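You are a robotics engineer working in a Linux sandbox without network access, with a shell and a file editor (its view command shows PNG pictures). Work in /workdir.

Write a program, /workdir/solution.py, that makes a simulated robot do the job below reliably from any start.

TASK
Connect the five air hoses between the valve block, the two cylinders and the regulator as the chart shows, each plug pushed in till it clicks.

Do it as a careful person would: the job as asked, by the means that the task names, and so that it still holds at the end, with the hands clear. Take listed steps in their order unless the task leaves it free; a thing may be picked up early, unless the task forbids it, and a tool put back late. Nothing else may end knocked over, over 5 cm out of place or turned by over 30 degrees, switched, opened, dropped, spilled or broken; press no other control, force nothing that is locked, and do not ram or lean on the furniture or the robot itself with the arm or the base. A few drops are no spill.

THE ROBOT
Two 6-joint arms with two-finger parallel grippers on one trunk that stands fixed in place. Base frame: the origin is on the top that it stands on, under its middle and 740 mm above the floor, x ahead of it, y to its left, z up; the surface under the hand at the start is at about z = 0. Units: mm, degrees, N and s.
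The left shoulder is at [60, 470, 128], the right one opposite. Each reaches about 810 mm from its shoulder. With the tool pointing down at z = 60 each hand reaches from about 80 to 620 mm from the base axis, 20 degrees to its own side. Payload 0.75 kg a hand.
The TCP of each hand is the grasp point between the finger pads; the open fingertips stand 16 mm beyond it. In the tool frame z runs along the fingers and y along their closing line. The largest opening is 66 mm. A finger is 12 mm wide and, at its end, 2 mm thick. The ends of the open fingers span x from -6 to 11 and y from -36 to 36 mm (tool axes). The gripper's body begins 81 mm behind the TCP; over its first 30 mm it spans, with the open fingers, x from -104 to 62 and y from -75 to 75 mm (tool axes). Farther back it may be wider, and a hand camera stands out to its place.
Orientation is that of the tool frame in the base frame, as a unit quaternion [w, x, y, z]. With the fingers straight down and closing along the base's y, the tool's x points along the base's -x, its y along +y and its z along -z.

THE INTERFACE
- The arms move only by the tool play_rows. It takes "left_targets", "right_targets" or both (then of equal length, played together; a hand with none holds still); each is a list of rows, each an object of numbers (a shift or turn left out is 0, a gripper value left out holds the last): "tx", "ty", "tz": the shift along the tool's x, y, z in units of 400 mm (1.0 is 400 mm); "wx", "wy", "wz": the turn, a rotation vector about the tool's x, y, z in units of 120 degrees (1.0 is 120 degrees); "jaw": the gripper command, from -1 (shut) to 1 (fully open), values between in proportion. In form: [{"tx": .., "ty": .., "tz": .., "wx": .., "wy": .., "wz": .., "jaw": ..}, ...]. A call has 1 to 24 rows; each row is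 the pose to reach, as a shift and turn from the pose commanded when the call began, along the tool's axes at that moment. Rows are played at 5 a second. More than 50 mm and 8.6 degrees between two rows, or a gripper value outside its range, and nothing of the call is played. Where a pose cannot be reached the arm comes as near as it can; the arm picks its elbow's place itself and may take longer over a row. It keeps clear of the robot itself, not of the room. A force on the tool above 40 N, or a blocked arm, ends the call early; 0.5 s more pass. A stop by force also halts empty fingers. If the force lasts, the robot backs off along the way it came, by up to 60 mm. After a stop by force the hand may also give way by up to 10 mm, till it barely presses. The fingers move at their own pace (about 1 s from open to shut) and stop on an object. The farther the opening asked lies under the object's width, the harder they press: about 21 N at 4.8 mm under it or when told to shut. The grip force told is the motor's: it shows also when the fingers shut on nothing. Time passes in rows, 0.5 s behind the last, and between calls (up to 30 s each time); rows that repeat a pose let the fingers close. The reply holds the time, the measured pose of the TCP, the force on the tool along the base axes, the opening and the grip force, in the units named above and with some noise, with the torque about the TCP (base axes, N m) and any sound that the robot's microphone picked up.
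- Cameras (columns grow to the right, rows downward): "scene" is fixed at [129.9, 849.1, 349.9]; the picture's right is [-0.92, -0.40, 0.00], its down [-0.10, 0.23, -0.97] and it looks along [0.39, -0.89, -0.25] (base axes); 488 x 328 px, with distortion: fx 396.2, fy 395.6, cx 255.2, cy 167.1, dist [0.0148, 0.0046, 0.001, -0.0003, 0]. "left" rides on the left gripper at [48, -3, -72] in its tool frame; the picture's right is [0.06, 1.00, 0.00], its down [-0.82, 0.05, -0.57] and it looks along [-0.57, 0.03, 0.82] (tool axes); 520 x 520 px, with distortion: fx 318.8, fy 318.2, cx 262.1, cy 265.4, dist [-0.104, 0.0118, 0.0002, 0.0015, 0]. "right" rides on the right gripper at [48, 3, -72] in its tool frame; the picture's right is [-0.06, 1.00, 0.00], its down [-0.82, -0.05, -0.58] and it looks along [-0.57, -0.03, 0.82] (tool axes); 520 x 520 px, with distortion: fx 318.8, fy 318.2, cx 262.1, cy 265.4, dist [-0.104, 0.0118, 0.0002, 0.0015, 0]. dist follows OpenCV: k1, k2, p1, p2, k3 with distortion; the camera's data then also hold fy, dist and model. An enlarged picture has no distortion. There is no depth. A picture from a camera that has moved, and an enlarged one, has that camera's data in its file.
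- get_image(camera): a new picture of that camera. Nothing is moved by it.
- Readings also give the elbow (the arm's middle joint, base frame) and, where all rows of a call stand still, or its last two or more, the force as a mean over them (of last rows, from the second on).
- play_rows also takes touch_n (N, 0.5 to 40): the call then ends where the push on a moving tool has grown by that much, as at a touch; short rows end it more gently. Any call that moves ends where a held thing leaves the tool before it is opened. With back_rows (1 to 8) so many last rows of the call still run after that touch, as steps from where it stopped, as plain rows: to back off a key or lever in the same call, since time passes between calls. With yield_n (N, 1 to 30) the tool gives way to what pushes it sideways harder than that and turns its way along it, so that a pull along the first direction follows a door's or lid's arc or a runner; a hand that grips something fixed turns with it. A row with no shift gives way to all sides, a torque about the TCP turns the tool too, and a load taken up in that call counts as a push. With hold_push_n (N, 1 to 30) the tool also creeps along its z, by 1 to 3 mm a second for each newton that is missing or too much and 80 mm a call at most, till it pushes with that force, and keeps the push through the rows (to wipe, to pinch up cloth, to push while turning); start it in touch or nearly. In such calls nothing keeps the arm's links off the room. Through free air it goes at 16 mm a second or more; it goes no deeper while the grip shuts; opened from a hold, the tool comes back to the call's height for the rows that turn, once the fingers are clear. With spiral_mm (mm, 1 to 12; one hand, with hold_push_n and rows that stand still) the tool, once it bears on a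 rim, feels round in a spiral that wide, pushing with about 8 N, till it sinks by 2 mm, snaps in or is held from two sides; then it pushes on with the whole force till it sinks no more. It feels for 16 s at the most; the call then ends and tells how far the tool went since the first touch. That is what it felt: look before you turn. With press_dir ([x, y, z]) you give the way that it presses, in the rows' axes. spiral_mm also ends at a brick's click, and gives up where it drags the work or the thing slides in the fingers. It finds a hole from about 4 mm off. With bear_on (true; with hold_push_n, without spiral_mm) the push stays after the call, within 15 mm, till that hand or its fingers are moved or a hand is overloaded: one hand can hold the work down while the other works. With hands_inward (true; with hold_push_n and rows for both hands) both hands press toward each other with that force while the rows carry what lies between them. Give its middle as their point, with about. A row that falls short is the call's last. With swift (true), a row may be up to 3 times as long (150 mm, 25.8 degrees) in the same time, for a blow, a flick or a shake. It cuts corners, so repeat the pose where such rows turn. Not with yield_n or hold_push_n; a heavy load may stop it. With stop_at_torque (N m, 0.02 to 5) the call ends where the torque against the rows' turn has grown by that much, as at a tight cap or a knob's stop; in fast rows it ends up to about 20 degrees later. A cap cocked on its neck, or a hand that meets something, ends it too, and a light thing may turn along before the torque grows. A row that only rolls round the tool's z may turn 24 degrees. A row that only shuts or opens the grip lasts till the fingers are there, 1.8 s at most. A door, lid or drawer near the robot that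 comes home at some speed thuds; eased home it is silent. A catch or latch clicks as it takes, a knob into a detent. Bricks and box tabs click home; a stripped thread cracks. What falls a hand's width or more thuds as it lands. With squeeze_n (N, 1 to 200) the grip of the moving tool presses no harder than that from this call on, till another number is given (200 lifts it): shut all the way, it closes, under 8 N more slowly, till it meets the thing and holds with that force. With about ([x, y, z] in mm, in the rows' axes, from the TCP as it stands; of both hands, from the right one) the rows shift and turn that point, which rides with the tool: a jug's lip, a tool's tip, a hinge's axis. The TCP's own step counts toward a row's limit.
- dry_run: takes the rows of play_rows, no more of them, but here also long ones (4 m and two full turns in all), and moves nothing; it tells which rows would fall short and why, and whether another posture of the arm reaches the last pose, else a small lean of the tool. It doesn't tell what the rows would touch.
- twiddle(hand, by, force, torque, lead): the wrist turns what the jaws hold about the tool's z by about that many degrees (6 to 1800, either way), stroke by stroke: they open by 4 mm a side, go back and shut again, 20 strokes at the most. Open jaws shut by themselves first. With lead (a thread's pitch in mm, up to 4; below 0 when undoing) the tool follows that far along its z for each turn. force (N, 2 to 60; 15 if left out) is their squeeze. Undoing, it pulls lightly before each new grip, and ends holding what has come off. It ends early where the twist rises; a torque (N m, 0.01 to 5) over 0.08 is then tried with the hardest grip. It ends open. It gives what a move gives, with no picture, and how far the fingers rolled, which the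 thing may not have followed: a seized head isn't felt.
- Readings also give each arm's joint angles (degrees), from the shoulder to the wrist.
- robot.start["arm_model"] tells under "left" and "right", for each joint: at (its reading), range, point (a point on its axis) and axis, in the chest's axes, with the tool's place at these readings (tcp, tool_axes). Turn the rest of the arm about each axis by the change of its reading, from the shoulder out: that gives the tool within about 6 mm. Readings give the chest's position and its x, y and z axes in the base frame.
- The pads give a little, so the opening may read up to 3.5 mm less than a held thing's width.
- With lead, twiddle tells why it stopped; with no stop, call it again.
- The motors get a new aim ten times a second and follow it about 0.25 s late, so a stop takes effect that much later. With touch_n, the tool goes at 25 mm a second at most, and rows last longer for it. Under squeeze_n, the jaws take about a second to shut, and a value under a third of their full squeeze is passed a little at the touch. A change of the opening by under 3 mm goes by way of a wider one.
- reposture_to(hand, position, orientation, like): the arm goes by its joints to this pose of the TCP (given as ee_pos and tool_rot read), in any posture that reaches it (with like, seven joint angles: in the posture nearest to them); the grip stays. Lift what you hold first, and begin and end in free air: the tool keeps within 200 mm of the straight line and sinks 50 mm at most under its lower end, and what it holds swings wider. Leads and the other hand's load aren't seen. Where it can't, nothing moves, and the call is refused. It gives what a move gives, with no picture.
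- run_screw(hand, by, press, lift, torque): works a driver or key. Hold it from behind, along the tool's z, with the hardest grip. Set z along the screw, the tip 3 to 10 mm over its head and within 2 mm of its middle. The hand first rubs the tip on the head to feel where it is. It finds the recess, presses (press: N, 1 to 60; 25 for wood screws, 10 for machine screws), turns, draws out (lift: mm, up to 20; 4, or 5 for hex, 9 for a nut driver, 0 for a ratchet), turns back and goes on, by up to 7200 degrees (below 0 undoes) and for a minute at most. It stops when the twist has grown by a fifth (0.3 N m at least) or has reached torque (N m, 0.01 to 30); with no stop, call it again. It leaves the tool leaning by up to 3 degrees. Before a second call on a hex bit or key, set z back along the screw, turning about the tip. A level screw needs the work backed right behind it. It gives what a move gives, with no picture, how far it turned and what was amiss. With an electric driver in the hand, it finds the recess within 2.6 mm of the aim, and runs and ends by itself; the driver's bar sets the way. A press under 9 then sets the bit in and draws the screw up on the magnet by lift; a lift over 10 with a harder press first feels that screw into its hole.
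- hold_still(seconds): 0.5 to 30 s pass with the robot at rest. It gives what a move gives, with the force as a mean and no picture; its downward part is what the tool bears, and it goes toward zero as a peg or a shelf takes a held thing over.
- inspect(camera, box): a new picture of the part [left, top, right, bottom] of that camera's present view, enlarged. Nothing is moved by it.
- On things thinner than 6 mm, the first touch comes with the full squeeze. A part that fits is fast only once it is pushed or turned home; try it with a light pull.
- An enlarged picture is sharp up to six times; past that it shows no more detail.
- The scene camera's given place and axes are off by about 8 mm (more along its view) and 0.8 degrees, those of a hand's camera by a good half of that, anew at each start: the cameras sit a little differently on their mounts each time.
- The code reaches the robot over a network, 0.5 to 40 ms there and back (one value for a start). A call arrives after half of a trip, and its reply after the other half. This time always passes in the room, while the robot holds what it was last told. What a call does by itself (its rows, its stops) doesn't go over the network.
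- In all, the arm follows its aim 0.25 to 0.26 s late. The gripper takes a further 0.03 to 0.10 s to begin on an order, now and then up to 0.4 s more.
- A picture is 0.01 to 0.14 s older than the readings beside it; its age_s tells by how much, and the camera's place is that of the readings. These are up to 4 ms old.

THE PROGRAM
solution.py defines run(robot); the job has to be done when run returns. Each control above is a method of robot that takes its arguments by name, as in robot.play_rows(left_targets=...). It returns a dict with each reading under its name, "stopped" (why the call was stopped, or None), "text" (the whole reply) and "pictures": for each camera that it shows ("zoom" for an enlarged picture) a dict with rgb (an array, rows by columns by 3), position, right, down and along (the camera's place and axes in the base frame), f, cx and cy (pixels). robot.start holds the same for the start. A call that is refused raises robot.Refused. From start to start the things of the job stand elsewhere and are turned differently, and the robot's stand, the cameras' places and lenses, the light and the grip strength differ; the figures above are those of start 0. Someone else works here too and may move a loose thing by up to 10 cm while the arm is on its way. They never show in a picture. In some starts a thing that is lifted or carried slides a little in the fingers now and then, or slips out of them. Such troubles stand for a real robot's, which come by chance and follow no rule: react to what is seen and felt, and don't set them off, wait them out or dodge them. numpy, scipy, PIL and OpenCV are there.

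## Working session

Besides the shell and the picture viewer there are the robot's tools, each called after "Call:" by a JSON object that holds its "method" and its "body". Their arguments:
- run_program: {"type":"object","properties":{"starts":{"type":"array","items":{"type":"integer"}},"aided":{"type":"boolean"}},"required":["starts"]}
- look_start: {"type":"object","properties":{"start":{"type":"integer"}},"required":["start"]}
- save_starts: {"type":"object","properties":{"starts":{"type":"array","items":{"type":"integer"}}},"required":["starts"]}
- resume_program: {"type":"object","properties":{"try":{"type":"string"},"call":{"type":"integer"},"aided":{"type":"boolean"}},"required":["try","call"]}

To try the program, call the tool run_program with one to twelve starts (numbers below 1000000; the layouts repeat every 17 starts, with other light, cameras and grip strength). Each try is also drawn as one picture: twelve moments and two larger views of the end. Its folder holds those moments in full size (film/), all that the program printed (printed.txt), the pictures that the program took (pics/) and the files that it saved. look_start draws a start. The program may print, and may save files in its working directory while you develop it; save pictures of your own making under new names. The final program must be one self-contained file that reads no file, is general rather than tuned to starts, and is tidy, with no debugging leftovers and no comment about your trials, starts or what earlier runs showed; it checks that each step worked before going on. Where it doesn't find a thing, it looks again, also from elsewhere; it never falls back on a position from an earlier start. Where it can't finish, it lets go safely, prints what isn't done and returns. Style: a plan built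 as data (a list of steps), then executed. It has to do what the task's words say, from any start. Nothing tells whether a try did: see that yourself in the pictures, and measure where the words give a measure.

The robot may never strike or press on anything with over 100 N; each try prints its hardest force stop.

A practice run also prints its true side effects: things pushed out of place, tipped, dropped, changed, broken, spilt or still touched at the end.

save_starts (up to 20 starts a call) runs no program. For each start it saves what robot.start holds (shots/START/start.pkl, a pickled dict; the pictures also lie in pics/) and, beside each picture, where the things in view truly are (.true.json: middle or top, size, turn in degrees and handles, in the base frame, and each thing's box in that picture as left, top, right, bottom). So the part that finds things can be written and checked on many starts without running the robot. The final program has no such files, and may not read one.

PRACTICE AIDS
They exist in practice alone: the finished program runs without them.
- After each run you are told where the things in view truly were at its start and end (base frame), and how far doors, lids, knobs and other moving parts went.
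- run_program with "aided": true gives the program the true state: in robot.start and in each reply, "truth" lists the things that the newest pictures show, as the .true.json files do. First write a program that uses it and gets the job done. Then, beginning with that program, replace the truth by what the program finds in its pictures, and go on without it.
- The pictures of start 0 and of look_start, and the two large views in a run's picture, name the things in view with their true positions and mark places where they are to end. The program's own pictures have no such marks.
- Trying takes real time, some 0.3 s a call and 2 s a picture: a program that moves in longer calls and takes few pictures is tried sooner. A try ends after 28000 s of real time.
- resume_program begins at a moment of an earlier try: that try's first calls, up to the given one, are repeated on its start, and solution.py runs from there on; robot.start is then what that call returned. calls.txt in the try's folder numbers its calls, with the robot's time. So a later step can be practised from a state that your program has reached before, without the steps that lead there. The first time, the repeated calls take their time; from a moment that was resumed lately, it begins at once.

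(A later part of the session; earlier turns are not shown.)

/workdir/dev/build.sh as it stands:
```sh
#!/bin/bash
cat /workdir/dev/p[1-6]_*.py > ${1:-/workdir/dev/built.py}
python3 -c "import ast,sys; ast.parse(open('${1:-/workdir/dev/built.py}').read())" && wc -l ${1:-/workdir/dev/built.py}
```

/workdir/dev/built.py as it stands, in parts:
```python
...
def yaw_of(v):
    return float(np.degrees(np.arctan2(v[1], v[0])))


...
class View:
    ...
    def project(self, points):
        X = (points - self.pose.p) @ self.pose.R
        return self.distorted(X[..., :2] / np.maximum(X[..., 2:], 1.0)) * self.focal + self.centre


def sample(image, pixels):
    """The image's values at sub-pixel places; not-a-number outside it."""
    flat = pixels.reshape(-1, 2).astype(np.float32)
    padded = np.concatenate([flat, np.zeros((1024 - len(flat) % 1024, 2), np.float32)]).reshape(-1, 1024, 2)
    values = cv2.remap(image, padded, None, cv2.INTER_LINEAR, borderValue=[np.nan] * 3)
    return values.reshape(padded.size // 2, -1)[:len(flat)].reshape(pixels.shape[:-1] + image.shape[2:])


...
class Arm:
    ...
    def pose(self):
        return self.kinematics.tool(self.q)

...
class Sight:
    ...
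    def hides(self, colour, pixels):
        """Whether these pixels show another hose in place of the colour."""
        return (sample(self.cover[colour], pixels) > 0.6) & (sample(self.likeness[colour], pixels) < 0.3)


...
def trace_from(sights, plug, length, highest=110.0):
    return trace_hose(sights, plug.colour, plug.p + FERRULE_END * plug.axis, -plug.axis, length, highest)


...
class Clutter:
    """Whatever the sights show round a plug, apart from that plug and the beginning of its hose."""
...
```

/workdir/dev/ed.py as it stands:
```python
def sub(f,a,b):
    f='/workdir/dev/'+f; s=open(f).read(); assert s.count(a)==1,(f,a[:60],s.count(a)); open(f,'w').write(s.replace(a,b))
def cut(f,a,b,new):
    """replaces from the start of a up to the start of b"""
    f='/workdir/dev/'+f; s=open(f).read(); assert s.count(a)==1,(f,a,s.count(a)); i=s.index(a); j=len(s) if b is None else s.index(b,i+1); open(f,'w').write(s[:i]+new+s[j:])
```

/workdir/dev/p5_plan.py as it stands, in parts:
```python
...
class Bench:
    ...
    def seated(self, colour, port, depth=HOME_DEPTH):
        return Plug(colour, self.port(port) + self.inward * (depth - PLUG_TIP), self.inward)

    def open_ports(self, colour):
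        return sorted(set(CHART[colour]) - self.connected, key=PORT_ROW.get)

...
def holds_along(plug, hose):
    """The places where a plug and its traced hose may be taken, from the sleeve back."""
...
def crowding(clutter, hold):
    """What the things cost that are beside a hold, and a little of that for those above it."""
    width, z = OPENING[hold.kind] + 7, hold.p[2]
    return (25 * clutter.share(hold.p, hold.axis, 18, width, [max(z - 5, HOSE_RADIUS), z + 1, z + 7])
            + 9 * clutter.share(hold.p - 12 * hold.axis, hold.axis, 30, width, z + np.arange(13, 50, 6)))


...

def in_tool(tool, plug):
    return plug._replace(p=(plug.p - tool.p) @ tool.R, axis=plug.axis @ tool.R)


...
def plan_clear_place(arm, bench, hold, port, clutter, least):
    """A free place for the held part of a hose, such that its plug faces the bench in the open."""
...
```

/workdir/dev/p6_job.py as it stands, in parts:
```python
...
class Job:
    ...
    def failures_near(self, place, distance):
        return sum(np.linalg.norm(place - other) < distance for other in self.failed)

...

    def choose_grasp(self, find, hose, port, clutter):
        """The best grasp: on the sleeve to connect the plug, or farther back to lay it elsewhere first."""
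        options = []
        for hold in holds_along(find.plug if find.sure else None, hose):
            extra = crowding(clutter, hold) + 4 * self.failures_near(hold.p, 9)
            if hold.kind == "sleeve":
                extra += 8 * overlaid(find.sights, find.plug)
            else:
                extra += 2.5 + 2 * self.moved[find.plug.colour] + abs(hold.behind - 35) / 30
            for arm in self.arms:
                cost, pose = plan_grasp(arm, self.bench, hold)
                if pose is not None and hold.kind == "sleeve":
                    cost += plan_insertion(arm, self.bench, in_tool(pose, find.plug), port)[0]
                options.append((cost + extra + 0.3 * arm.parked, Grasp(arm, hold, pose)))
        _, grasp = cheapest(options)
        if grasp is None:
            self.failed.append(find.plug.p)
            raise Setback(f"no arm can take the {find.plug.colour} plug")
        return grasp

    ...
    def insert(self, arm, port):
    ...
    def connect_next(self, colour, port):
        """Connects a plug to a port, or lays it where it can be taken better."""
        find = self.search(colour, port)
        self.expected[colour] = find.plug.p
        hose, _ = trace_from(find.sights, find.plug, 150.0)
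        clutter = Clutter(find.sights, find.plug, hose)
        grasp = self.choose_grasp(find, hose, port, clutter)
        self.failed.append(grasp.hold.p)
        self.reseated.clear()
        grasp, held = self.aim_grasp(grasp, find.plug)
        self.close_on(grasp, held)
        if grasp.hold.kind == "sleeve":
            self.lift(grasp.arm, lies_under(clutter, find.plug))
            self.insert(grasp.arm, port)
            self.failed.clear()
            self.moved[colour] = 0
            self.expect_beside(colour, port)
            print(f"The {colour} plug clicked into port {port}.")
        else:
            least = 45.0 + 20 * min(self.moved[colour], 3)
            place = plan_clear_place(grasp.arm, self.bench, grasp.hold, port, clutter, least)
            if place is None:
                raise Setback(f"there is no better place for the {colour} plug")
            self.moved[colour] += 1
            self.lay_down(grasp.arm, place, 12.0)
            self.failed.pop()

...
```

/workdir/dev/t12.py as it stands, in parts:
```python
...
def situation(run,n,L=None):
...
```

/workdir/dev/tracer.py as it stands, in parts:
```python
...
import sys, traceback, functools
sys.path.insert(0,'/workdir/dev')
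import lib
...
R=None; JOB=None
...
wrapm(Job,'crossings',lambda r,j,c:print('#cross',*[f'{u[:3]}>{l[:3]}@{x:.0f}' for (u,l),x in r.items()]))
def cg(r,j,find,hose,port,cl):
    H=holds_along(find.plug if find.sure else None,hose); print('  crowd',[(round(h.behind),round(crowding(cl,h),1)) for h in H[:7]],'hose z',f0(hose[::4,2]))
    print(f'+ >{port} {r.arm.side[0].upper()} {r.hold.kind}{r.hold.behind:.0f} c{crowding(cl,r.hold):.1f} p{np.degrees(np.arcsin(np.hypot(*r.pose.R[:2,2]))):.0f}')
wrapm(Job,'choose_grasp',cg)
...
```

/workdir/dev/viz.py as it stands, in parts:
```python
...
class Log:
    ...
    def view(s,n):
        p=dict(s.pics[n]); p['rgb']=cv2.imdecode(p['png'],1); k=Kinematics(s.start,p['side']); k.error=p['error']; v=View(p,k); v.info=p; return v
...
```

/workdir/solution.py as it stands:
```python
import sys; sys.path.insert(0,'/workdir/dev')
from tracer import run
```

```bash
cd /workdir; python3 - <<'E'
import sys; sys.path.insert(0,'/workdir/dev')
from ed import *
sub('p5_plan.py','''def in_tool(tool, plug):''','''def threaded(sights, colour, hose, others, goal):
    """How far behind its sleeve a hose passes under another that the way to a goal would wind it round; else 0."""
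    points = np.linspace(hose[:-1], hose[1:], 4, endpoint=False, axis=1).reshape(-1, 3)[:72]
    for other in others if len(hose) > 3 else ():
        hidden = [(sample(sight.hoses[other], pixels) > 0.6) & sight.hides(colour, pixels)
                  for sight in sights for pixels in [sight.view.project(points)]]
        firsts = [under.argmax() / 4 for under in hidden if under.any()]
        i = int(np.clip(np.median(firsts), 1, len(hose) - 2)) if len(firsts) > 1 else 0
        if i and (hose[i - 1] - hose[i + 1])[:2] @ (goal - hose[i])[:2] < 0:
            return i * TRACE_STEP - FERRULE_END
    return 0.0


def in_tool(tool, plug):''')
f='p6_job.py'
sub(f,'''    def choose_grasp(self, find, hose, port, clutter):
        """The best grasp: on the sleeve to connect the plug, or farther back to lay it elsewhere first."""
        options = []
        for hold in holds_along(find.plug if find.sure else None, hose):
            extra = crowding(clutter, hold) + 4 * self.failures_near(hold.p, 9)
''','''    def choose_grasp(self, find, hose, port, clutter, crossing):
        """The best grasp: on the sleeve to connect the plug, or farther back to lay it elsewhere first."""
        options = []
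        for hold in holds_along(find.plug if find.sure else None, hose):
            extra = crowding(clutter, hold) + 4 * self.failures_near(hold.p, 9) + 12 * (hold.behind < 1.3 * crossing)
''')
sub(f,'''        grasp = self.choose_grasp(find, hose, port, clutter)
''','''        finished = [other for other in CHART if not self.bench.open_ports(other)]
        crossing = threaded(find.sights, colour, hose, finished, self.bench.seated(colour, port, -14.0).p)
        grasp = self.choose_grasp(find, hose, port, clutter, crossing)
''')
sub(f,'''            least = 45.0 + 20 * min(self.moved[colour], 3)
''','''            least = max(45.0 + 20 * min(self.moved[colour], 3), min(crossing + 45, 130.0))
''')
sub('tracer.py','def cg(r,j,find,hose,port,cl):','def cg(r,j,find,hose,port,cl,cr):')
sub('tracer.py',"""np.hypot(*r.pose.R[:2,2]))):.0f}')""","""np.hypot(*r.pose.R[:2,2]))):.0f}'+(f' THREADED{cr:.0f}' if cr else ''))""")
E
cat > dev/t14.py <<'E'
from t12 import *
for a in sys.argv[1:]:
    run,n=a.split(':'); job,find,port=situation(run,int(n)); col=find.plug.colour
    hose,_=trace_from(find.sights,find.plug,150.); cl=Clutter(find.sights,find.plug,hose)
    cr=threaded(find.sights,col,hose,[o for o in CHART if not job.bench.open_ports(o)],job.bench.seated(col,port,-14.).p)
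    g=job.choose_grasp(find,hose,port,cl,cr); pl=None
    if g.hold.kind!='sleeve':
        g.arm.held=in_tool(g.pose,Plug(col,g.hold.p,g.hold.axis)); pl=plan_clear_place(g.arm,job.bench,g.hold,port,cl,max(45,min(cr+45,130)))
    print(a,port,'crossing',cr,g.arm.side,g.hold.kind,g.hold.behind,g.hold.p,round(yaw_of(g.hold.axis)),'->',pl and (pl.p,round(yaw_of(pl.axis))),[(round(h.behind),round(crowding(cl,h),1)) for h in holds_along(find.plug,hose)])
E
cd dev; python3 t14.py 018_start10:460 020_start1897:447 022_start3410:479 022_start3427:486 022_start3444:468 020_start1897:764 022_start3427:813 018_start0:774; grep -v sleeve /tmp/t13.txt | cut -c1-170
```

```text
018_start10:460 1 crossing 83.5 left hose 119.5 [319.22 -94.79   9.5 ] -54 -> (array([270.04,  23.93,  10.5 ]), -14) [(0, np.float32(0.0)), (22, np.float32(0.0)), (36, np.float32(0.0)), (48, np.float32(0.0)), (60, np.float32(1.2)), (72, np.float32(1.6)), (84, np.float32(7.9)), (96, np.float32(6.2)), (108, np.float32(4.4)), (120, np.float32(0.7)), (132, np.float32(0.5))]
020_start1897:447 1 crossing 71.5 left hose 119.5 [307.75 -87.27  17.43] -53 -> (array([263.17,  20.36,  10.5 ]), -13) [(0, np.float32(0.0)), (22, np.float32(0.0)), (36, np.float32(0.0)), (48, np.float32(1.2)), (60, np.float32(1.6)), (72, np.float32(7.9)), (84, np.float32(5.9)), (96, np.float32(4.9)), (108, np.float32(1.2)), (120, np.float32(0.4))]
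022_start3410:479 1 crossing 59.5 left hose 107.5 [309.95 -94.03  23.4 ] -56 -> (array([269.96,   2.51,  10.5 ]), -16) [(0, np.float32(0.0)), (22, np.float32(0.0)), (36, np.float32(0.3)), (48, np.float32(1.1)), (60, np.float32(8.2)), (72, np.float32(10.2)), (84, np.float32(4.7)), (96, np.float32(2.5)), (108, np.float32(0.2)), (120, np.float32(0.6))]
022_start3427:486 1 crossing 59.5 left hose 107.5 [309.18 -93.93  23.4 ] -55 -> (array([269.19,   2.62,  10.5 ]), -15) [(0, np.float32(0.0)), (22, np.float32(0.0)), (36, np.float32(0.3)), (48, np.float32(1.1)), (60, np.float32(7.7)), (72, np.float32(10.5)), (84, np.float32(5.3)), (96, np.float32(3.4)), (108, np.float32(0.2)), (120, np.float32(0.5))]
022_start3444:468 1 crossing 59.5 left hose 107.5 [310.46 -92.53  15.72] -55 -> (array([270.47,   4.01,  10.5 ]), -15) [(0, np.float32(0.0)), (22, np.float32(0.0)), (36, np.float32(0.4)), (48, np.float32(1.3)), (60, np.float32(8.1)), (72, np.float32(9.8)), (84, np.float32(4.3)), (96, np.float32(2.8)), (108, np.float32(0.2)), (120, np.float32(0.6))]
020_start1897:764 P1 crossing 0.0 right sleeve 0.0 [ 413.15 -182.39   12.65] 12 -> None [(0, np.float32(0.6)), (22, np.float32(2.6)), (36, np.float32(6.6)), (48, np.float32(9.7)), (60, np.float32(6.8)), (72, np.float32(3.8)), (84, np.float32(5.7)), (96, np.float32(2.3)), (108, np.float32(1.4)), (120, np.float32(0.9)), (132, np.float32(0.7))]
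022_start3427:813 3 crossing 0.0 right sleeve 0.0 [ 372.24 -173.18   10.52] -25 -> None [(0, np.float32(1.3)), (22, np.float32(0.0)), (36, np.float32(0.0)), (48, np.float32(1.2)), (60, np.float32(3.1)), (72, np.float32(7.0)), (84, np.float32(6.0)), (96, np.float32(5.3)), (108, np.float32(2.9)), (120, np.float32(2.7)), (132, np.float32(3.9)), (144, np.float32(6.6)), (156, np.float32(8.5))]
018_start0:774 3 crossing 0.0 right sleeve 0.0 [ 299.68 -144.88    9.03] 110 -> None [(0, np.float32(0.0)), (22, np.float32(1.6)), (36, np.float32(5.1)), (48, np.float32(9.7)), (60, np.float32(10.4)), (72, np.float32(11.4)), (84, np.float32(15.8)), (96, np.float32(17.2)), (108, np.float32(14.6)), (120, np.float32(12.7)), (132, np.float32(11.2)), (144, np.float32(11.8)), (156, np.float32(10.0))]
018_start10 [774] gre 392,-302,8 -48,0 >P2 R ferrule22 c0.0 len186 ['bla@[92, None, None] ang 19 d 156'] 
018_start15 [409] red 469,216,8 -6,0 >2 L hose48 c1.5 p30 len108 ['yel@[78, None, None] ang 53 d 147'] 
018_start7 [420] red 492,116,9 -29,0 >2 L hose72 c1.7 p25 len126 ['yel@[64, 86, 69] ang 23 d 56'] 
018_start9 [429] gre 452,-120,8 20,0 >3 R hose36 c0.0 p25 len120 ['bla@[99, 92, None] ang 42 d 223'] 
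019_start14 [346] bla 440,-35,9 -5,-1 >P1 R hose72 c0.0 p3 len126 ['gre@[54, 63, 50] ang 71 d 201'] 
019_start16 [430] gre 472,-245,8 5,-0 >3 R hose36 c0.5 p31 len120 ['bla@[None, 90, 101] ang 62 d 219'] 
019_start31 [360] bla 441,-35,5 -7,-0 >P1 L hose72 c0.1 p3 len126 ['gre@[26, 41, 26] ang 80 d 198'] 
019_start33 [420] gre 471,-246,8 4,0 >3 R hose36 c0.6 p31 len126 ['bla@[None, 93, 98] ang 64 d 217'] 
020_start1792 [418] red 493,116,8 -28,0 >2 L hose120 c0.4 p2 len120 ['yel@[66, 89, 70] ang 27 d 55'] 
020_start1828 [444] gre 449,-121,9 23,0 >3 R ferrule22 c0.0  len126 ['bla@[None, 86, None] ang 38 d 219'] 
020_start1851 [391] red 468,215,8 -6,1 >2 L hose48 c1.6 p30 len126 ['yel@[83, None, 134] ang 47 d 152'] 
022_start3400 [665] blu 461,-278,12 -4,-23 >IN R hose48 c0.0 p2 len204 ['gre@[172, None, 164] ang 66 d 155'] 
022_start3400 [711] blu 446,-280,12 10,-18 >IN R hose36 c0.0 p2 len204 ['gre@[170, 170, None] ang 72 d 163'] 
022_start3410 [508] yel 428,1,56 38,5 >1 R hose48 c0.0 p35 len150 ['gre@[80, 81, 78] ang 40 d 100'] POP
022_start3417 [655] blu 474,-293,11 8,-16 >IN R hose36 c0.0 p2 len204 ['gre@[180, None, 179] ang 70 d 176'] 
022_start3427 [515] yel 445,-27,46 14,-6 >1 R hose36 c0.0 p26 len132 ['gre@[84, 85, 84] ang 56 d 102'] POP
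022_start3444 [497] yel 427,-52,8 -2,1 >1 R hose84 c0.0 p30 len132 ['gre@[37, 50, 26] ang 77 d 98'] 
022_start3447 [577] blu 420,-377,12 -27,-20 >IN R hose84 c3.1 p3 len144 ['gre@[31, None, 140] ang 107 d 211'] 
```

```bash
cd /workdir; mkdir -p dev/old/v23; cp dev/p[1-6]_*.py dev/old/v23/; dev/build.sh /workdir/solution.py; awk 'length>120' solution.py
```

```text
1764 /workdir/solution.py
```

Call:
{"method": "run_program", "body": {"starts": [5110,5127,5144,5100,5117,5113,5114,5116,5107,5115,5109,5103]}}

```text
start 5110: the program ran to its end; ended at 924 s after 672 calls; force stops 0; side effects: none; picture: runs/023_start5110/film.png
truly, at the start (base frame, mm): red air hose middle [289.0, 151.0, 4.0]; red hose plug middle [419.0, 188.0, 9.0], turned -92.0 degrees; red hose plug middle [415.0, 105.0, 9.0], turned -92.0 degrees; yellow air hose middle [222.0, -8.0, 6.0]; yellow hose plug middle [337.0, 61.0, 9.0], turned -76.0 degrees; yellow hose plug middle [354.0, -15.0, 9.0], turned -76.0 degrees; green air hose middle [196.0, -222.0, 4.0]; green hose plug middle [330.0, -224.0, 9.0], turned -109.0 degrees; green hose plug middle [302.0, -303.0, 9.0], turned -109.0 degrees; black air hose middle [204.0, -68.0, 5.0]; black hose plug middle [335.0, -76.0, 9.0], turned -111.0 degrees; black hose plug middle [313.0, -145.0, 9.0], turned -108.0 degrees; blue air hose middle [292.0, -355.0, 4.0]; blue hose plug middle [426.0, -327.0, 9.0], turned -101.0 degrees; blue hose plug middle [411.0, -409.0, 9.0], turned -101.0 degrees; hose chart middle [654.0, 11.0, 197.0], turned -93.0 degrees
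truly, at the end (base frame, mm): red air hose middle [330.0, 105.0, 23.0]; red hose plug middle [446.0, 215.0, 45.0], turned -89.0 degrees; red hose plug middle [446.0, -5.0, 45.0], turned -90.0 degrees; yellow air hose middle [321.0, 87.0, 25.0]; yellow hose plug middle [446.0, 125.0, 45.0], turned -90.0 degrees; yellow hose plug middle [446.0, 45.0, 45.0], turned -90.0 degrees; green air hose middle [347.0, -212.0, 29.0]; green hose plug middle [446.0, -55.0, 45.0], turned -89.0 degrees; green hose plug middle [446.0, -369.0, 45.0], turned -93.0 degrees; black air hose middle [326.0, -176.0, 21.0]; black hose plug middle [446.0, -105.0, 45.0], turned -90.0 degrees; black hose plug middle [446.0, -270.0, 45.0], turned -91.0 degrees; blue air hose middle [345.0, -308.0, 26.0]; blue hose plug middle [446.0, -155.0, 45.0], turned -89.0 degrees; blue hose plug middle [446.0, -455.0, 45.0], turned -90.0 degrees
The black plug clicked into port P1.
The black plug clicked into port 4.
The green plug clicked into port P2.
The green plug clicked into port 3.
The red plug clicked into port F1.
The red plug clicked into port 2.
The yellow plug clicked into port F2.
The yellow plug clicked into port 1.
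The blue plug clicked into port OUT.
The blue plug clicked into port IN.
All five hoses are connected.

start 5127: the program ran to its end; ended at 904 s after 662 calls; force stops 0; side effects: none; picture: runs/023_start5127/film.png
truly, at the start (base frame, mm): red air hose middle [289.0, 151.0, 4.0]; red hose plug middle [419.0, 188.0, 9.0], turned -92.0 degrees; red hose plug middle [415.0, 105.0, 9.0], turned -92.0 degrees; yellow air hose middle [222.0, -8.0, 6.0]; yellow hose plug middle [337.0, 61.0, 9.0], turned -76.0 degrees; yellow hose plug middle [354.0, -15.0, 9.0], turned -76.0 degrees; green air hose middle [196.0, -222.0, 4.0]; green hose plug middle [330.0, -224.0, 9.0], turned -109.0 degrees; green hose plug middle [302.0, -303.0, 9.0], turned -109.0 degrees; black air hose middle [204.0, -68.0, 5.0]; black hose plug middle [335.0, -76.0, 9.0], turned -111.0 degrees; black hose plug middle [313.0, -145.0, 9.0], turned -108.0 degrees; blue air hose middle [292.0, -355.0, 4.0]; blue hose plug middle [426.0, -327.0, 9.0], turned -101.0 degrees; blue hose plug middle [411.0, -409.0, 9.0], turned -101.0 degrees
truly, at the end (base frame, mm): red air hose middle [330.0, 105.0, 23.0]; red hose plug middle [446.0, 215.0, 45.0], turned -90.0 degrees; red hose plug middle [446.0, -5.0, 45.0], turned -90.0 degrees; yellow air hose middle [321.0, 86.0, 25.0]; yellow hose plug middle [446.0, 125.0, 45.0], turned -90.0 degrees; yellow hose plug middle [446.0, 45.0, 45.0], turned -90.0 degrees; green air hose middle [347.0, -211.0, 29.0]; green hose plug middle [446.0, -55.0, 45.0], turned -89.0 degrees; green hose plug middle [446.0, -369.0, 45.0], turned -93.0 degrees; black air hose middle [326.0, -176.0, 22.0]; black hose plug middle [446.0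, -105.0, 45.0], turned -90.0 degrees; black hose plug middle [446.0, -270.0, 45.0], turned -91.0 degrees; blue air hose middle [345.0, -308.0, 26.0]; blue hose plug middle [446.0, -155.0, 45.0], turned -90.0 degrees; blue hose plug middle [446.0, -455.0, 45.0], turned -90.0 degrees
The black plug clicked into port P1.
The black plug clicked into port 4.
The green plug clicked into port P2.
The green plug clicked into port 3.
The red plug clicked into port F1.
The red plug clicked into port 2.
The yellow plug clicked into port F2.
The yellow plug clicked into port 1.
The blue plug clicked into port OUT.
The blue plug clicked into port IN.
All five hoses are connected.

start 5144: the program ran to its end; ended at 886 s after 656 calls; force stops 0; side effects: none; picture: runs/023_start5144/film.png
truly, at the start (base frame, mm): red air hose middle [289.0, 151.0, 4.0]; red hose plug middle [419.0, 188.0, 9.0], turned -92.0 degrees; red hose plug middle [415.0, 105.0, 9.0], turned -92.0 degrees; yellow air hose middle [222.0, -8.0, 6.0]; yellow hose plug middle [337.0, 61.0, 9.0], turned -76.0 degrees; yellow hose plug middle [354.0, -15.0, 9.0], turned -76.0 degrees; green air hose middle [196.0, -222.0, 4.0]; green hose plug middle [330.0, -224.0, 9.0], turned -109.0 degrees; green hose plug middle [302.0, -303.0, 9.0], turned -109.0 degrees; black air hose middle [204.0, -68.0, 5.0]; black hose plug middle [335.0, -76.0, 9.0], turned -111.0 degrees; black hose plug middle [313.0, -145.0, 9.0], turned -108.0 degrees; blue air hose middle [292.0, -355.0, 4.0]; blue hose plug middle [426.0, -327.0, 9.0], turned -101.0 degrees; blue hose plug middle [411.0, -409.0, 9.0], turned -101.0 degrees; hose chart middle [654.0, 11.0, 197.0], turned -93.0 degrees
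truly, at the end (base frame, mm): red air hose middle [330.0, 106.0, 23.0]; red hose plug middle [446.0, 215.0, 45.0], turned -90.0 degrees; red hose plug middle [446.0, -5.0, 45.0], turned -90.0 degrees; yellow air hose middle [321.0, 87.0, 25.0]; yellow hose plug middle [446.0, 125.0, 45.0], turned -90.0 degrees; yellow hose plug middle [446.0, 45.0, 45.0], turned -90.0 degrees; green air hose middle [347.0, -212.0, 30.0]; green hose plug middle [446.0, -55.0, 45.0], turned -89.0 degrees; green hose plug middle [446.0, -369.0, 45.0], turned -93.0 degrees; black air hose middle [326.0, -176.0, 22.0]; black hose plug middle [446.0, -105.0, 45.0], turned -90.0 degrees; black hose plug middle [446.0, -270.0, 45.0], turned -91.0 degrees; blue air hose middle [344.0, -308.0, 26.0]; blue hose plug middle [446.0, -155.0, 45.0], turned -89.0 degrees; blue hose plug middle [446.0, -454.0, 45.0], turned -92.0 degrees
The black plug clicked into port P1.
The black plug clicked into port 4.
The green plug clicked into port P2.
The green plug clicked into port 3.
The red plug clicked into port F1.
The red plug clicked into port 2.
The yellow plug clicked into port F2.
The yellow plug clicked into port 1.
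The blue plug clicked into port OUT.
The blue plug clicked into port IN.
All five hoses are connected.

start 5100: the program ran to its end; ended at 1185 s after 868 calls; force stops 1, the hardest at 40 N; side effects: none; picture: runs/023_start5100/film.png
truly, at the start (base frame, mm): red air hose middle [353.0, 368.0, 4.0]; red hose plug middle [485.0, 343.0, 9.0], turned -119.0 degrees; red hose plug middle [445.0, 270.0, 9.0], turned -119.0 degrees; yellow air hose middle [284.0, 37.0, 4.0]; yellow hose plug middle [373.0, 138.0, 9.0], turned -59.0 degrees; yellow hose plug middle [415.0, 66.0, 9.0], turned -59.0 degrees; green air hose middle [228.0, -108.0, 5.0]; green hose plug middle [355.0, -44.0, 8.0], turned -78.0 degrees; green hose plug middle [351.0, -122.0, 9.0], turned -74.0 degrees; black air hose middle [359.0, -4.0, 9.0]; black hose plug middle [484.0, 50.0, 8.0], turned -90.0 degrees; black hose plug middle [484.0, -34.0, 9.0], turned -89.0 degrees; blue air hose middle [247.0, -199.0, 6.0]; blue hose plug middle [373.0, -187.0, 9.0], turned -106.0 degrees; blue hose plug middle [369.0, -264.0, 9.0], turned -101.0 degrees; hose chart middle [676.0, 109.0, 197.0], turned -94.0 degrees
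truly, at the end (base frame, mm): red air hose middle [380.0, 205.0, 24.0]; red hose plug middle [496.0, 315.0, 45.0], turned -89.0 degrees; red hose plug middle [496.0, 95.0, 45.0], turned -90.0 degrees; yellow air hose middle [371.0, 186.0, 25.0]; yellow hose plug middle [496.0, 225.0, 45.0], turned -90.0 degrees; yellow hose plug middle [496.0, 145.0, 45.0], turned -90.0 degrees; green air hose middle [396.0, -110.0, 34.0]; green hose plug middle [495.0, 44.0, 45.0], turned -88.0 degrees; green hose plug middle [496.0, -269.0, 45.0], turned -92.0 degrees; black air hose middle [379.0, -109.0, 23.0]; black hose plug middle [496.0, -6.0, 45.0], turned -88.0 degrees; black hose plug middle [496.0, -170.0, 45.0], turned -91.0 degrees; blue air hose middle [393.0, -206.0, 29.0]; blue hose plug middle [496.0, -55.0, 45.0], turned -89.0 degrees; blue hose plug middle [496.0, -355.0, 45.0], turned -91.0 degrees
The black plug clicked into port P1.
The black plug clicked into port 4.
The red plug clicked into port F1.
The red plug clicked into port 2.
The yellow plug clicked into port F2.
The yellow plug clicked into port 1.
The blue plug clicked into port OUT.
Setback with the green hose: the plug sits too askew in the fingers for port P2
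Setback with the green hose: the fingers did not close on the green sleeve alone
Setback with the green hose: stopped in row 1 (right hand): the force on the tool passed its limit at 40 N (the readings are from after the stop); the commanded pose is now the measured one
The green plug clicked into port P2.
The green plug clicked into port 3.
Setback with the blue hose: the fingers did not close on the blue hose alone
The green plug has come out of port P2.
The blue plug clicked into port IN.
The black plug is not home in port P1.
The green plug clicked into port P2.
All five hoses are connected.

start 5117: the program ran to its end; ended at 1009 s after 734 calls; force stops 0; side effects: none; picture: runs/023_start5117/film.png
truly, at the start (base frame, mm): red air hose middle [353.0, 368.0, 4.0]; red hose plug middle [485.0, 343.0, 9.0], turned -119.0 degrees; red hose plug middle [445.0, 270.0, 9.0], turned -119.0 degrees; yellow air hose middle [284.0, 37.0, 4.0]; yellow hose plug middle [373.0, 138.0, 9.0], turned -59.0 degrees; yellow hose plug middle [415.0, 66.0, 9.0], turned -59.0 degrees; green air hose middle [228.0, -108.0, 5.0]; green hose plug middle [355.0, -44.0, 8.0], turned -78.0 degrees; green hose plug middle [351.0, -122.0, 9.0], turned -74.0 degrees; black air hose middle [359.0, -4.0, 9.0]; black hose plug middle [484.0, 50.0, 8.0], turned -90.0 degrees; black hose plug middle [484.0, -34.0, 9.0], turned -89.0 degrees; blue air hose middle [247.0, -199.0, 6.0]; blue hose plug middle [373.0, -187.0, 9.0], turned -106.0 degrees; blue hose plug middle [369.0, -264.0, 9.0], turned -101.0 degrees; hose chart middle [676.0, 109.0, 197.0], turned -94.0 degrees
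truly, at the end (base frame, mm): red air hose middle [380.0, 206.0, 23.0]; red hose plug middle [496.0, 315.0, 45.0], turned -89.0 degrees; red hose plug middle [496.0, 95.0, 45.0], turned -90.0 degrees; yellow air hose middle [371.0, 186.0, 25.0]; yellow hose plug middle [496.0, 225.0, 45.0], turned -90.0 degrees; yellow hose plug middle [496.0, 145.0, 45.0], turned -90.0 degrees; green air hose middle [400.0, -122.0, 26.0]; green hose plug middle [496.0, 44.0, 45.0], turned -87.0 degrees; green hose plug middle [496.0, -269.0, 44.0], turned -93.0 degrees; black air hose middle [400.0, -138.0, 22.0]; black hose plug middle [496.0, -6.0, 45.0], turned -88.0 degrees; black hose plug middle [496.0, -170.0, 44.0], turned -91.0 degrees; blue air hose middle [402.0, -188.0, 30.0]; blue hose plug middle [496.0, -55.0, 45.0], turned -89.0 degrees; blue hose plug middle [496.0, -354.0, 45.0], turned -92.0 degrees
The black plug clicked into port P1.
The black plug clicked into port 4.
The red plug clicked into port F1.
The red plug clicked into port 2.
The yellow plug clicked into port F2.
The yellow plug clicked into port 1.
The blue plug clicked into port OUT.
The green plug clicked into port P2.
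The green plug clicked into port 3.
Setback with the blue hose: the fingers did not close on the blue sleeve alone
The blue plug has come out of port OUT.
The blue plug clicked into port IN.
The blue plug clicked into port OUT.
All five hoses are connected.

start 5113: the program ran to its end; ended at 835 s after 613 calls; force stops 0; side effects: none; picture: runs/023_start5113/film.png
truly, at the start (base frame, mm): red air hose middle [252.0, 208.0, 4.0]; red hose plug middle [386.0, 197.0, 9.0], turned -113.0 degrees; red hose plug middle [353.0, 120.0, 9.0], turned -113.0 degrees; yellow air hose middle [204.0, -76.0, 6.0]; yellow hose plug middle [327.0, -25.0, 9.0], turned -86.0 degrees; yellow hose plug middle [335.0, -112.0, 8.0], turned -88.0 degrees; green air hose middle [112.0, -208.0, 6.0]; green hose plug middle [234.0, -136.0, 8.0], turned -78.0 degrees; green hose plug middle [241.0, -242.0, 9.0], turned -83.0 degrees; black air hose middle [290.0, -24.0, 4.0]; black hose plug middle [421.0, 6.0, 9.0], turned -96.0 degrees; black hose plug middle [413.0, -78.0, 9.0], turned -95.0 degrees; blue air hose middle [171.0, -294.0, 6.0]; blue hose plug middle [293.0, -258.0, 9.0], turned -92.0 degrees; blue hose plug middle [304.0, -331.0, 9.0], turned -90.0 degrees
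truly, at the end (base frame, mm): red air hose middle [330.0, 106.0, 23.0]; red hose plug middle [446.0, 215.0, 45.0], turned -90.0 degrees; red hose plug middle [446.0, -5.0, 45.0], turned -91.0 degrees; yellow air hose middle [321.0, 86.0, 25.0]; yellow hose plug middle [446.0, 125.0, 45.0], turned -90.0 degrees; yellow hose plug middle [446.0, 45.0, 45.0], turned -90.0 degrees; green air hose middle [345.0, -213.0, 32.0]; green hose plug middle [446.0, -56.0, 45.0], turned -88.0 degrees; green hose plug middle [446.0, -369.0, 45.0], turned -92.0 degrees; black air hose middle [324.0, -185.0, 21.0]; black hose plug middle [446.0, -105.0, 45.0], turned -89.0 degrees; black hose plug middle [446.0, -270.0, 45.0], turned -91.0 degrees; blue air hose middle [348.0, -298.0, 31.0]; blue hose plug middle [446.0, -155.0, 45.0], turned -89.0 degrees; blue hose plug middle [446.0, -454.0, 45.0], turned -92.0 degrees
The red plug clicked into port F1.
The red plug clicked into port 2.
The yellow plug clicked into port F2.
The yellow plug clicked into port 1.
The black plug clicked into port P1.
The black plug clicked into port 4.
The blue plug clicked into port OUT.
The green plug clicked into port P2.
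The green plug clicked into port 3.
The blue plug clicked into port IN.
All five hoses are connected.

start 5114: the program ran to its end; ended at 781 s after 579 calls; force stops 0; side effects: none; picture: runs/023_start5114/film.png
truly, at the start (base frame, mm): red air hose middle [250.0, 304.0, 4.0]; red hose plug middle [382.0, 282.0, 9.0], turned -118.0 degrees; red hose plug middle [344.0, 208.0, 9.0], turned -118.0 degrees; yellow air hose middle [191.0, -78.0, 6.0]; yellow hose plug middle [306.0, -28.0, 9.0], turned -85.0 degrees; yellow hose plug middle [323.0, -73.0, 9.0], turned -73.0 degrees; green air hose middle [274.0, -160.0, 8.0]; green hose plug middle [409.0, -163.0, 9.0], turned -113.0 degrees; green hose plug middle [376.0, -240.0, 9.0], turned -113.0 degrees; black air hose middle [284.0, -24.0, 4.0]; black hose plug middle [389.0, 54.0, 9.0], turned -74.0 degrees; black hose plug middle [421.0, -24.0, 9.0], turned -73.0 degrees; blue air hose middle [121.0, -224.0, 4.0]; blue hose plug middle [253.0, -199.0, 9.0], turned -97.0 degrees; blue hose plug middle [242.0, -282.0, 9.0], turned -97.0 degrees; hose chart middle [634.0, 9.0, 197.0], turned -87.0 degrees
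truly, at the end (base frame, mm): red air hose middle [330.0, 156.0, 24.0]; red hose plug middle [446.0, 265.0, 45.0], turned -90.0 degrees; red hose plug middle [446.0, 45.0, 45.0], turned -91.0 degrees; yellow air hose middle [321.0, 135.0, 25.0]; yellow hose plug middle [446.0, 175.0, 45.0], turned -90.0 degrees; yellow hose plug middle [446.0, 95.0, 45.0], turned -90.0 degrees; green air hose middle [346.0, -165.0, 24.0]; green hose plug middle [446.0, -5.0, 45.0], turned -89.0 degrees; green hose plug middle [445.0, -319.0, 45.0], turned -92.0 degrees; black air hose middle [324.0, -137.0, 23.0]; black hose plug middle [446.0, -55.0, 45.0], turned -90.0 degrees; blue air hose middle [342.0, -256.0, 31.0]; blue hose plug middle [446.0, -106.0, 45.0], turned -88.0 degrees; blue hose plug middle [446.0, -405.0, 45.0], turned -91.0 degrees
The green plug clicked into port P2.
The green plug clicked into port 3.
The red plug clicked into port F1.
The red plug clicked into port 2.
The yellow plug clicked into port F2.
The yellow plug clicked into port 1.
The black plug clicked into port P1.
The black plug clicked into port 4.
The blue plug clicked into port OUT.
The blue plug clicked into port IN.
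All five hoses are connected.

start 5116: the program ran to its end; ended at 788 s after 598 calls; force stops 0; side effects: none; picture: runs/023_start5116/film.png
truly, at the start (base frame, mm): red air hose middle [328.0, 143.0, 6.0]; red hose plug middle [413.0, 243.0, 8.0], turned -59.0 degrees; red hose plug middle [457.0, 184.0, 8.0], turned -56.0 degrees; yellow air hose middle [271.0, 59.0, 5.0]; yellow hose plug middle [404.0, 48.0, 9.0], turned -112.0 degrees; yellow hose plug middle [376.0, -24.0, 9.0], turned -111.0 degrees; green air hose middle [367.0, -311.0, 4.0]; green hose plug middle [483.0, -244.0, 9.0], turned -78.0 degrees; green hose plug middle [500.0, -327.0, 9.0], turned -78.0 degrees; black air hose middle [335.0, -161.0, 4.0]; black hose plug middle [461.0, -116.0, 9.0], turned -89.0 degrees; black hose plug middle [463.0, -200.0, 9.0], turned -89.0 degrees; blue air hose middle [190.0, -329.0, 5.0]; blue hose plug middle [324.0, -335.0, 9.0], turned -111.0 degrees; blue hose plug middle [294.0, -414.0, 9.0], turned -111.0 degrees; hose chart middle [691.0, -11.0, 197.0], turned -87.0 degrees
truly, at the end (base frame, mm): red air hose middle [378.0, 106.0, 34.0]; red hose plug middle [496.0, 215.0, 45.0], turned -90.0 degrees; red hose plug middle [496.0, -4.0, 45.0], turned -94.0 degrees; yellow air hose middle [394.0, 48.0, 29.0]; yellow hose plug middle [496.0, 124.0, 45.0], turned -87.0 degrees; yellow hose plug middle [496.0, 45.0, 45.0], turned -90.0 degrees; green air hose middle [398.0, -213.0, 26.0]; green hose plug middle [496.0, -56.0, 45.0], turned -88.0 degrees; green hose plug middle [496.0, -370.0, 45.0], turned -91.0 degrees; black air hose middle [374.0, -188.0, 22.0]; black hose plug middle [496.0, -105.0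, 45.0], turned -89.0 degrees; black hose plug middle [496.0, -270.0, 45.0], turned -91.0 degrees; blue air hose middle [394.0, -305.0, 26.0]; blue hose plug middle [496.0, -155.0, 45.0], turned -90.0 degrees; blue hose plug middle [496.0, -455.0, 45.0], turned -90.0 degrees
The black plug clicked into port P1.
The black plug clicked into port 4.
The yellow plug clicked into port F2.
The yellow plug clicked into port 1.
The red plug clicked into port F1.
The red plug clicked into port 2.
The blue plug clicked into port OUT.
Setback with the green hose: the plug sits too askew in the fingers for port P2
The green plug clicked into port P2.
The green plug clicked into port 3.
The blue plug clicked into port IN.
All five hoses are connected.

start 5107: the program ran to its end; ended at 809 s after 611 calls; force stops 0; side effects: none; picture: runs/023_start5107/film.png
truly, at the start (base frame, mm): red air hose middle [304.0, 160.0, 4.0]; red hose plug middle [428.0, 209.0, 9.0], turned -88.0 degrees; red hose plug middle [433.0, 126.0, 9.0], turned -87.0 degrees; yellow air hose middle [333.0, 214.0, 5.0]; yellow hose plug middle [464.0, 252.0, 8.0], turned -92.0 degrees; yellow hose plug middle [457.0, 168.0, 9.0], turned -92.0 degrees; green air hose middle [237.0, -158.0, 6.0]; green hose plug middle [363.0, -97.0, 9.0], turned -80.0 degrees; green hose plug middle [365.0, -200.0, 9.0], turned -89.0 degrees; black air hose middle [343.0, -85.0, 4.0]; black hose plug middle [460.0, -14.0, 9.0], turned -76.0 degrees; black hose plug middle [473.0, -97.0, 9.0], turned -75.0 degrees; blue air hose middle [278.0, -344.0, 4.0]; blue hose plug middle [383.0, -261.0, 9.0], turned -70.0 degrees; blue hose plug middle [412.0, -339.0, 9.0], turned -70.0 degrees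; hose chart middle [698.0, 13.0, 197.0], turned -87.0 degrees
truly, at the end (base frame, mm): red air hose middle [379.0, 205.0, 26.0]; red hose plug middle [496.0, 315.0, 45.0], turned -90.0 degrees; red hose plug middle [496.0, 95.0, 45.0], turned -90.0 degrees; yellow air hose middle [371.0, 191.0, 24.0]; yellow hose plug middle [496.0, 225.0, 45.0], turned -90.0 degrees; yellow hose plug middle [496.0, 145.0, 45.0], turned -90.0 degrees; green air hose middle [396.0, -112.0, 32.0]; green hose plug middle [496.0, 45.0, 45.0], turned -89.0 degrees; green hose plug middle [496.0, -270.0, 45.0], turned -91.0 degrees; black air hose middle [375.0, -88.0, 23.0]; black hose plug middle [496.0, -5.0, 45.0], turned -90.0 degrees; black hose plug middle [496.0, -170.0, 45.0], turned -90.0 degrees; blue air hose middle [393.0, -205.0, 32.0]; blue hose plug middle [496.0, -55.0, 45.0], turned -89.0 degrees; blue hose plug middle [496.0, -355.0, 45.0], turned -90.0 degrees
The green plug clicked into port P2.
The green plug clicked into port 3.
The black plug clicked into port P1.
The black plug clicked into port 4.
The yellow plug clicked into port F2.
The yellow plug clicked into port 1.
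The red plug clicked into port F1.
The red plug clicked into port 2.
The blue plug clicked into port OUT.
The blue plug clicked into port IN.
All five hoses are connected.

start 5115: the program ran to its end; ended at 825 s after 632 calls; force stops 0; side effects: none; picture: runs/023_start5115/film.png
truly, at the start (base frame, mm): red air hose middle [326.0, 220.0, 4.0]; red hose plug middle [433.0, 295.0, 9.0], turned -77.0 degrees; red hose plug middle [463.0, 216.0, 9.0], turned -73.0 degrees; yellow air hose middle [333.0, 206.0, 9.0]; yellow hose plug middle [435.0, 135.0, 9.0], turned -144.0 degrees; yellow hose plug middle [399.0, 86.0, 9.0], turned -138.0 degrees; green air hose middle [272.0, -54.0, 4.0]; green hose plug middle [403.0, -24.0, 9.0], turned -95.0 degrees; green hose plug middle [395.0, -107.0, 9.0], turned -95.0 degrees; black air hose middle [368.0, -70.0, 11.0]; black hose plug middle [501.0, -91.0, 9.0], turned -119.0 degrees; black hose plug middle [460.0, -164.0, 8.0], turned -119.0 degrees; blue air hose middle [242.0, -307.0, 4.0]; blue hose plug middle [368.0, -261.0, 9.0], turned -88.0 degrees; blue hose plug middle [371.0, -345.0, 9.0], turned -88.0 degrees; hose chart middle [692.0, 5.0, 197.0], turned -91.0 degrees
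truly, at the end (base frame, mm): red air hose middle [380.0, 206.0, 25.0]; red hose plug middle [496.0, 315.0, 45.0], turned -90.0 degrees; red hose plug middle [496.0, 95.0, 45.0], turned -90.0 degrees; yellow air hose middle [371.0, 183.0, 23.0]; yellow hose plug middle [496.0, 225.0, 45.0], turned -90.0 degrees; yellow hose plug middle [496.0, 145.0, 45.0], turned -89.0 degrees; green air hose middle [396.0, -110.0, 34.0]; green hose plug middle [496.0, 45.0, 45.0], turned -89.0 degrees; green hose plug middle [496.0, -269.0, 45.0], turned -92.0 degrees; black air hose middle [375.0, -93.0, 24.0]; black hose plug middle [496.0, -6.0, 45.0], turned -88.0 degrees; black hose plug middle [496.0, -170.0, 45.0], turned -90.0 degrees; blue air hose middle [392.0, -204.0, 33.0]; blue hose plug middle [496.0, -55.0, 45.0], turned -90.0 degrees; blue hose plug middle [496.0, -354.0, 45.0], turned -92.0 degrees
The black plug clicked into port P1.
The black plug clicked into port 4.
The green plug clicked into port P2.
The green plug clicked into port 3.
The yellow plug clicked into port F2.
The yellow plug clicked into port 1.
The red plug clicked into port F1.
The red plug clicked into port 2.
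The blue plug clicked into port OUT.
The blue plug clicked into port IN.
All five hoses are connected.

start 5109: the program ran to its end; ended at 733 s after 554 calls; force stops 0; side effects: none; picture: runs/023_start5109/film.png
truly, at the start (base frame, mm): red air hose middle [293.0, 203.0, 6.0]; red hose plug middle [390.0, 301.0, 9.0], turned -61.0 degrees; red hose plug middle [423.0, 222.0, 9.0], turned -62.0 degrees; yellow air hose middle [317.0, 110.0, 6.0]; yellow hose plug middle [439.0, 142.0, 8.0], turned -98.0 degrees; yellow hose plug middle [448.0, 60.0, 9.0], turned -95.0 degrees; green air hose middle [329.0, -174.0, 4.0]; green hose plug middle [450.0, -121.0, 9.0], turned -88.0 degrees; green hose plug middle [461.0, -205.0, 9.0], turned -84.0 degrees; black air hose middle [367.0, 20.0, 6.0]; black hose plug middle [477.0, 99.0, 9.0], turned -74.0 degrees; black hose plug middle [502.0, 16.0, 9.0], turned -73.0 degrees; blue air hose middle [240.0, -190.0, 6.0]; blue hose plug middle [360.0, -213.0, 14.0], turned -119.0 degrees; blue hose plug middle [362.0, -239.0, 9.0], turned -98.0 degrees; hose chart middle [703.0, 70.0, 197.0], turned -90.0 degrees
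truly, at the end (base frame, mm): red air hose middle [380.0, 206.0, 24.0]; red hose plug middle [496.0, 315.0, 45.0], turned -90.0 degrees; red hose plug middle [496.0, 95.0, 45.0], turned -90.0 degrees; yellow air hose middle [371.0, 187.0, 25.0]; yellow hose plug middle [496.0, 225.0, 45.0], turned -90.0 degrees; green air hose middle [397.0, -112.0, 27.0]; green hose plug middle [496.0, 44.0, 45.0], turned -88.0 degrees; green hose plug middle [496.0, -270.0, 45.0], turned -91.0 degrees; black air hose middle [374.0, -88.0, 24.0]; black hose plug middle [496.0, -5.0, 45.0], turned -90.0 degrees; black hose plug middle [496.0, -170.0, 45.0], turned -91.0 degrees; blue air hose middle [394.0, -205.0, 27.0]; blue hose plug middle [496.0, -55.0, 45.0], turned -90.0 degrees; blue hose plug middle [496.0, -355.0, 45.0], turned -90.0 degrees
The black plug clicked into port P1.
The black plug clicked into port 4.
The red plug clicked into port F1.
The red plug clicked into port 2.
The yellow plug clicked into port F2.
The yellow plug clicked into port 1.
The blue plug clicked into port OUT.
The green plug clicked into port P2.
The green plug clicked into port 3.
The blue plug clicked into port IN.
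All five hoses are connected.

start 5103: the program ran to its end; ended at 931 s after 682 calls; force stops 0; side effects: none; picture: runs/023_start5103/film.png
truly, at the start (base frame, mm): red air hose middle [197.0, 53.0, 4.0]; red hose plug middle [293.0, 148.0, 9.0], turned -64.0 degrees; red hose plug middle [330.0, 72.0, 9.0], turned -64.0 degrees; yellow air hose middle [313.0, 129.0, 10.0]; yellow hose plug middle [447.0, 113.0, 9.0], turned -121.0 degrees; yellow hose plug middle [404.0, 41.0, 9.0], turned -121.0 degrees; green air hose middle [183.0, -123.0, 5.0]; green hose plug middle [313.0, -91.0, 9.0], turned -94.0 degrees; green hose plug middle [307.0, -175.0, 9.0], turned -95.0 degrees; black air hose middle [330.0, -179.0, 4.0]; black hose plug middle [434.0, -94.0, 9.0], turned -69.0 degrees; black hose plug middle [464.0, -173.0, 9.0], turned -69.0 degrees; blue air hose middle [273.0, -384.0, 4.0]; blue hose plug middle [400.0, -339.0, 9.0], turned -88.0 degrees; blue hose plug middle [402.0, -423.0, 9.0], turned -88.0 degrees; hose chart middle [709.0, 39.0, 197.0], turned -90.0 degrees
truly, at the end (base frame, mm): red air hose middle [378.0, 154.0, 31.0]; red hose plug middle [496.0, 265.0, 45.0], turned -90.0 degrees; red hose plug middle [496.0, 45.0, 45.0], turned -90.0 degrees; yellow air hose middle [375.0, 121.0, 26.0]; yellow hose plug middle [496.0, 175.0, 45.0], turned -90.0 degrees; yellow hose plug middle [496.0, 95.0, 45.0], turned -90.0 degrees; green air hose middle [396.0, -162.0, 31.0]; green hose plug middle [496.0, -5.0, 45.0], turned -89.0 degrees; green hose plug middle [496.0, -319.0, 45.0], turned -92.0 degrees; black air hose middle [375.0, -139.0, 22.0]; black hose plug middle [496.0, -55.0, 45.0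], turned -90.0 degrees; black hose plug middle [496.0, -220.0, 45.0], turned -90.0 degrees; blue air hose middle [393.0, -255.0, 33.0]; blue hose plug middle [496.0, -105.0, 45.0], turned -90.0 degrees; blue hose plug middle [496.0, -405.0, 45.0], turned -90.0 degrees
The green plug clicked into port P2.
The green plug clicked into port 3.
The black plug clicked into port P1.
The black plug clicked into port 4.
The yellow plug clicked into port F2.
The yellow plug clicked into port 1.
The red plug clicked into port F1.
The red plug clicked into port 2.
The blue plug clicked into port OUT.
The blue plug clicked into port IN.
All five hoses are connected.
```

```bash
cd /workdir; for s in 5114 5109; do ls runs/023_start$s/pics | grep png | tail -11 | tr '\n' ' '; echo; done; python3 - <<'E'
import cv2,glob,numpy as np
rows=[]
for s in (5114,5109):
    fs=sorted(glob.glob(f'/workdir/runs/023_start{s}/pics/*.png'))[-10:]
    ims=[cv2.resize(np.rot90(cv2.imread(f),2).copy(),(320,320),interpolation=cv2.INTER_AREA) for f in fs]
    rows+=[np.hstack(ims[:5]),np.hstack(ims[5:])]
cv2.imwrite('/workdir/v/m.png',np.vstack(rows))
E
```

```text
605_left.png 607_left.png 609_left.png 611_left.png 613_left.png 616_right.png 618_right.png 621_right.png 623_right.png 625_right.png 627_right.png 
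558_zoom.png 578_left.png 580_left.png 583_left.png 585_left.png 587_left.png 589_left.png 592_right.png 594_right.png 596_right.png 598_right.png 
```

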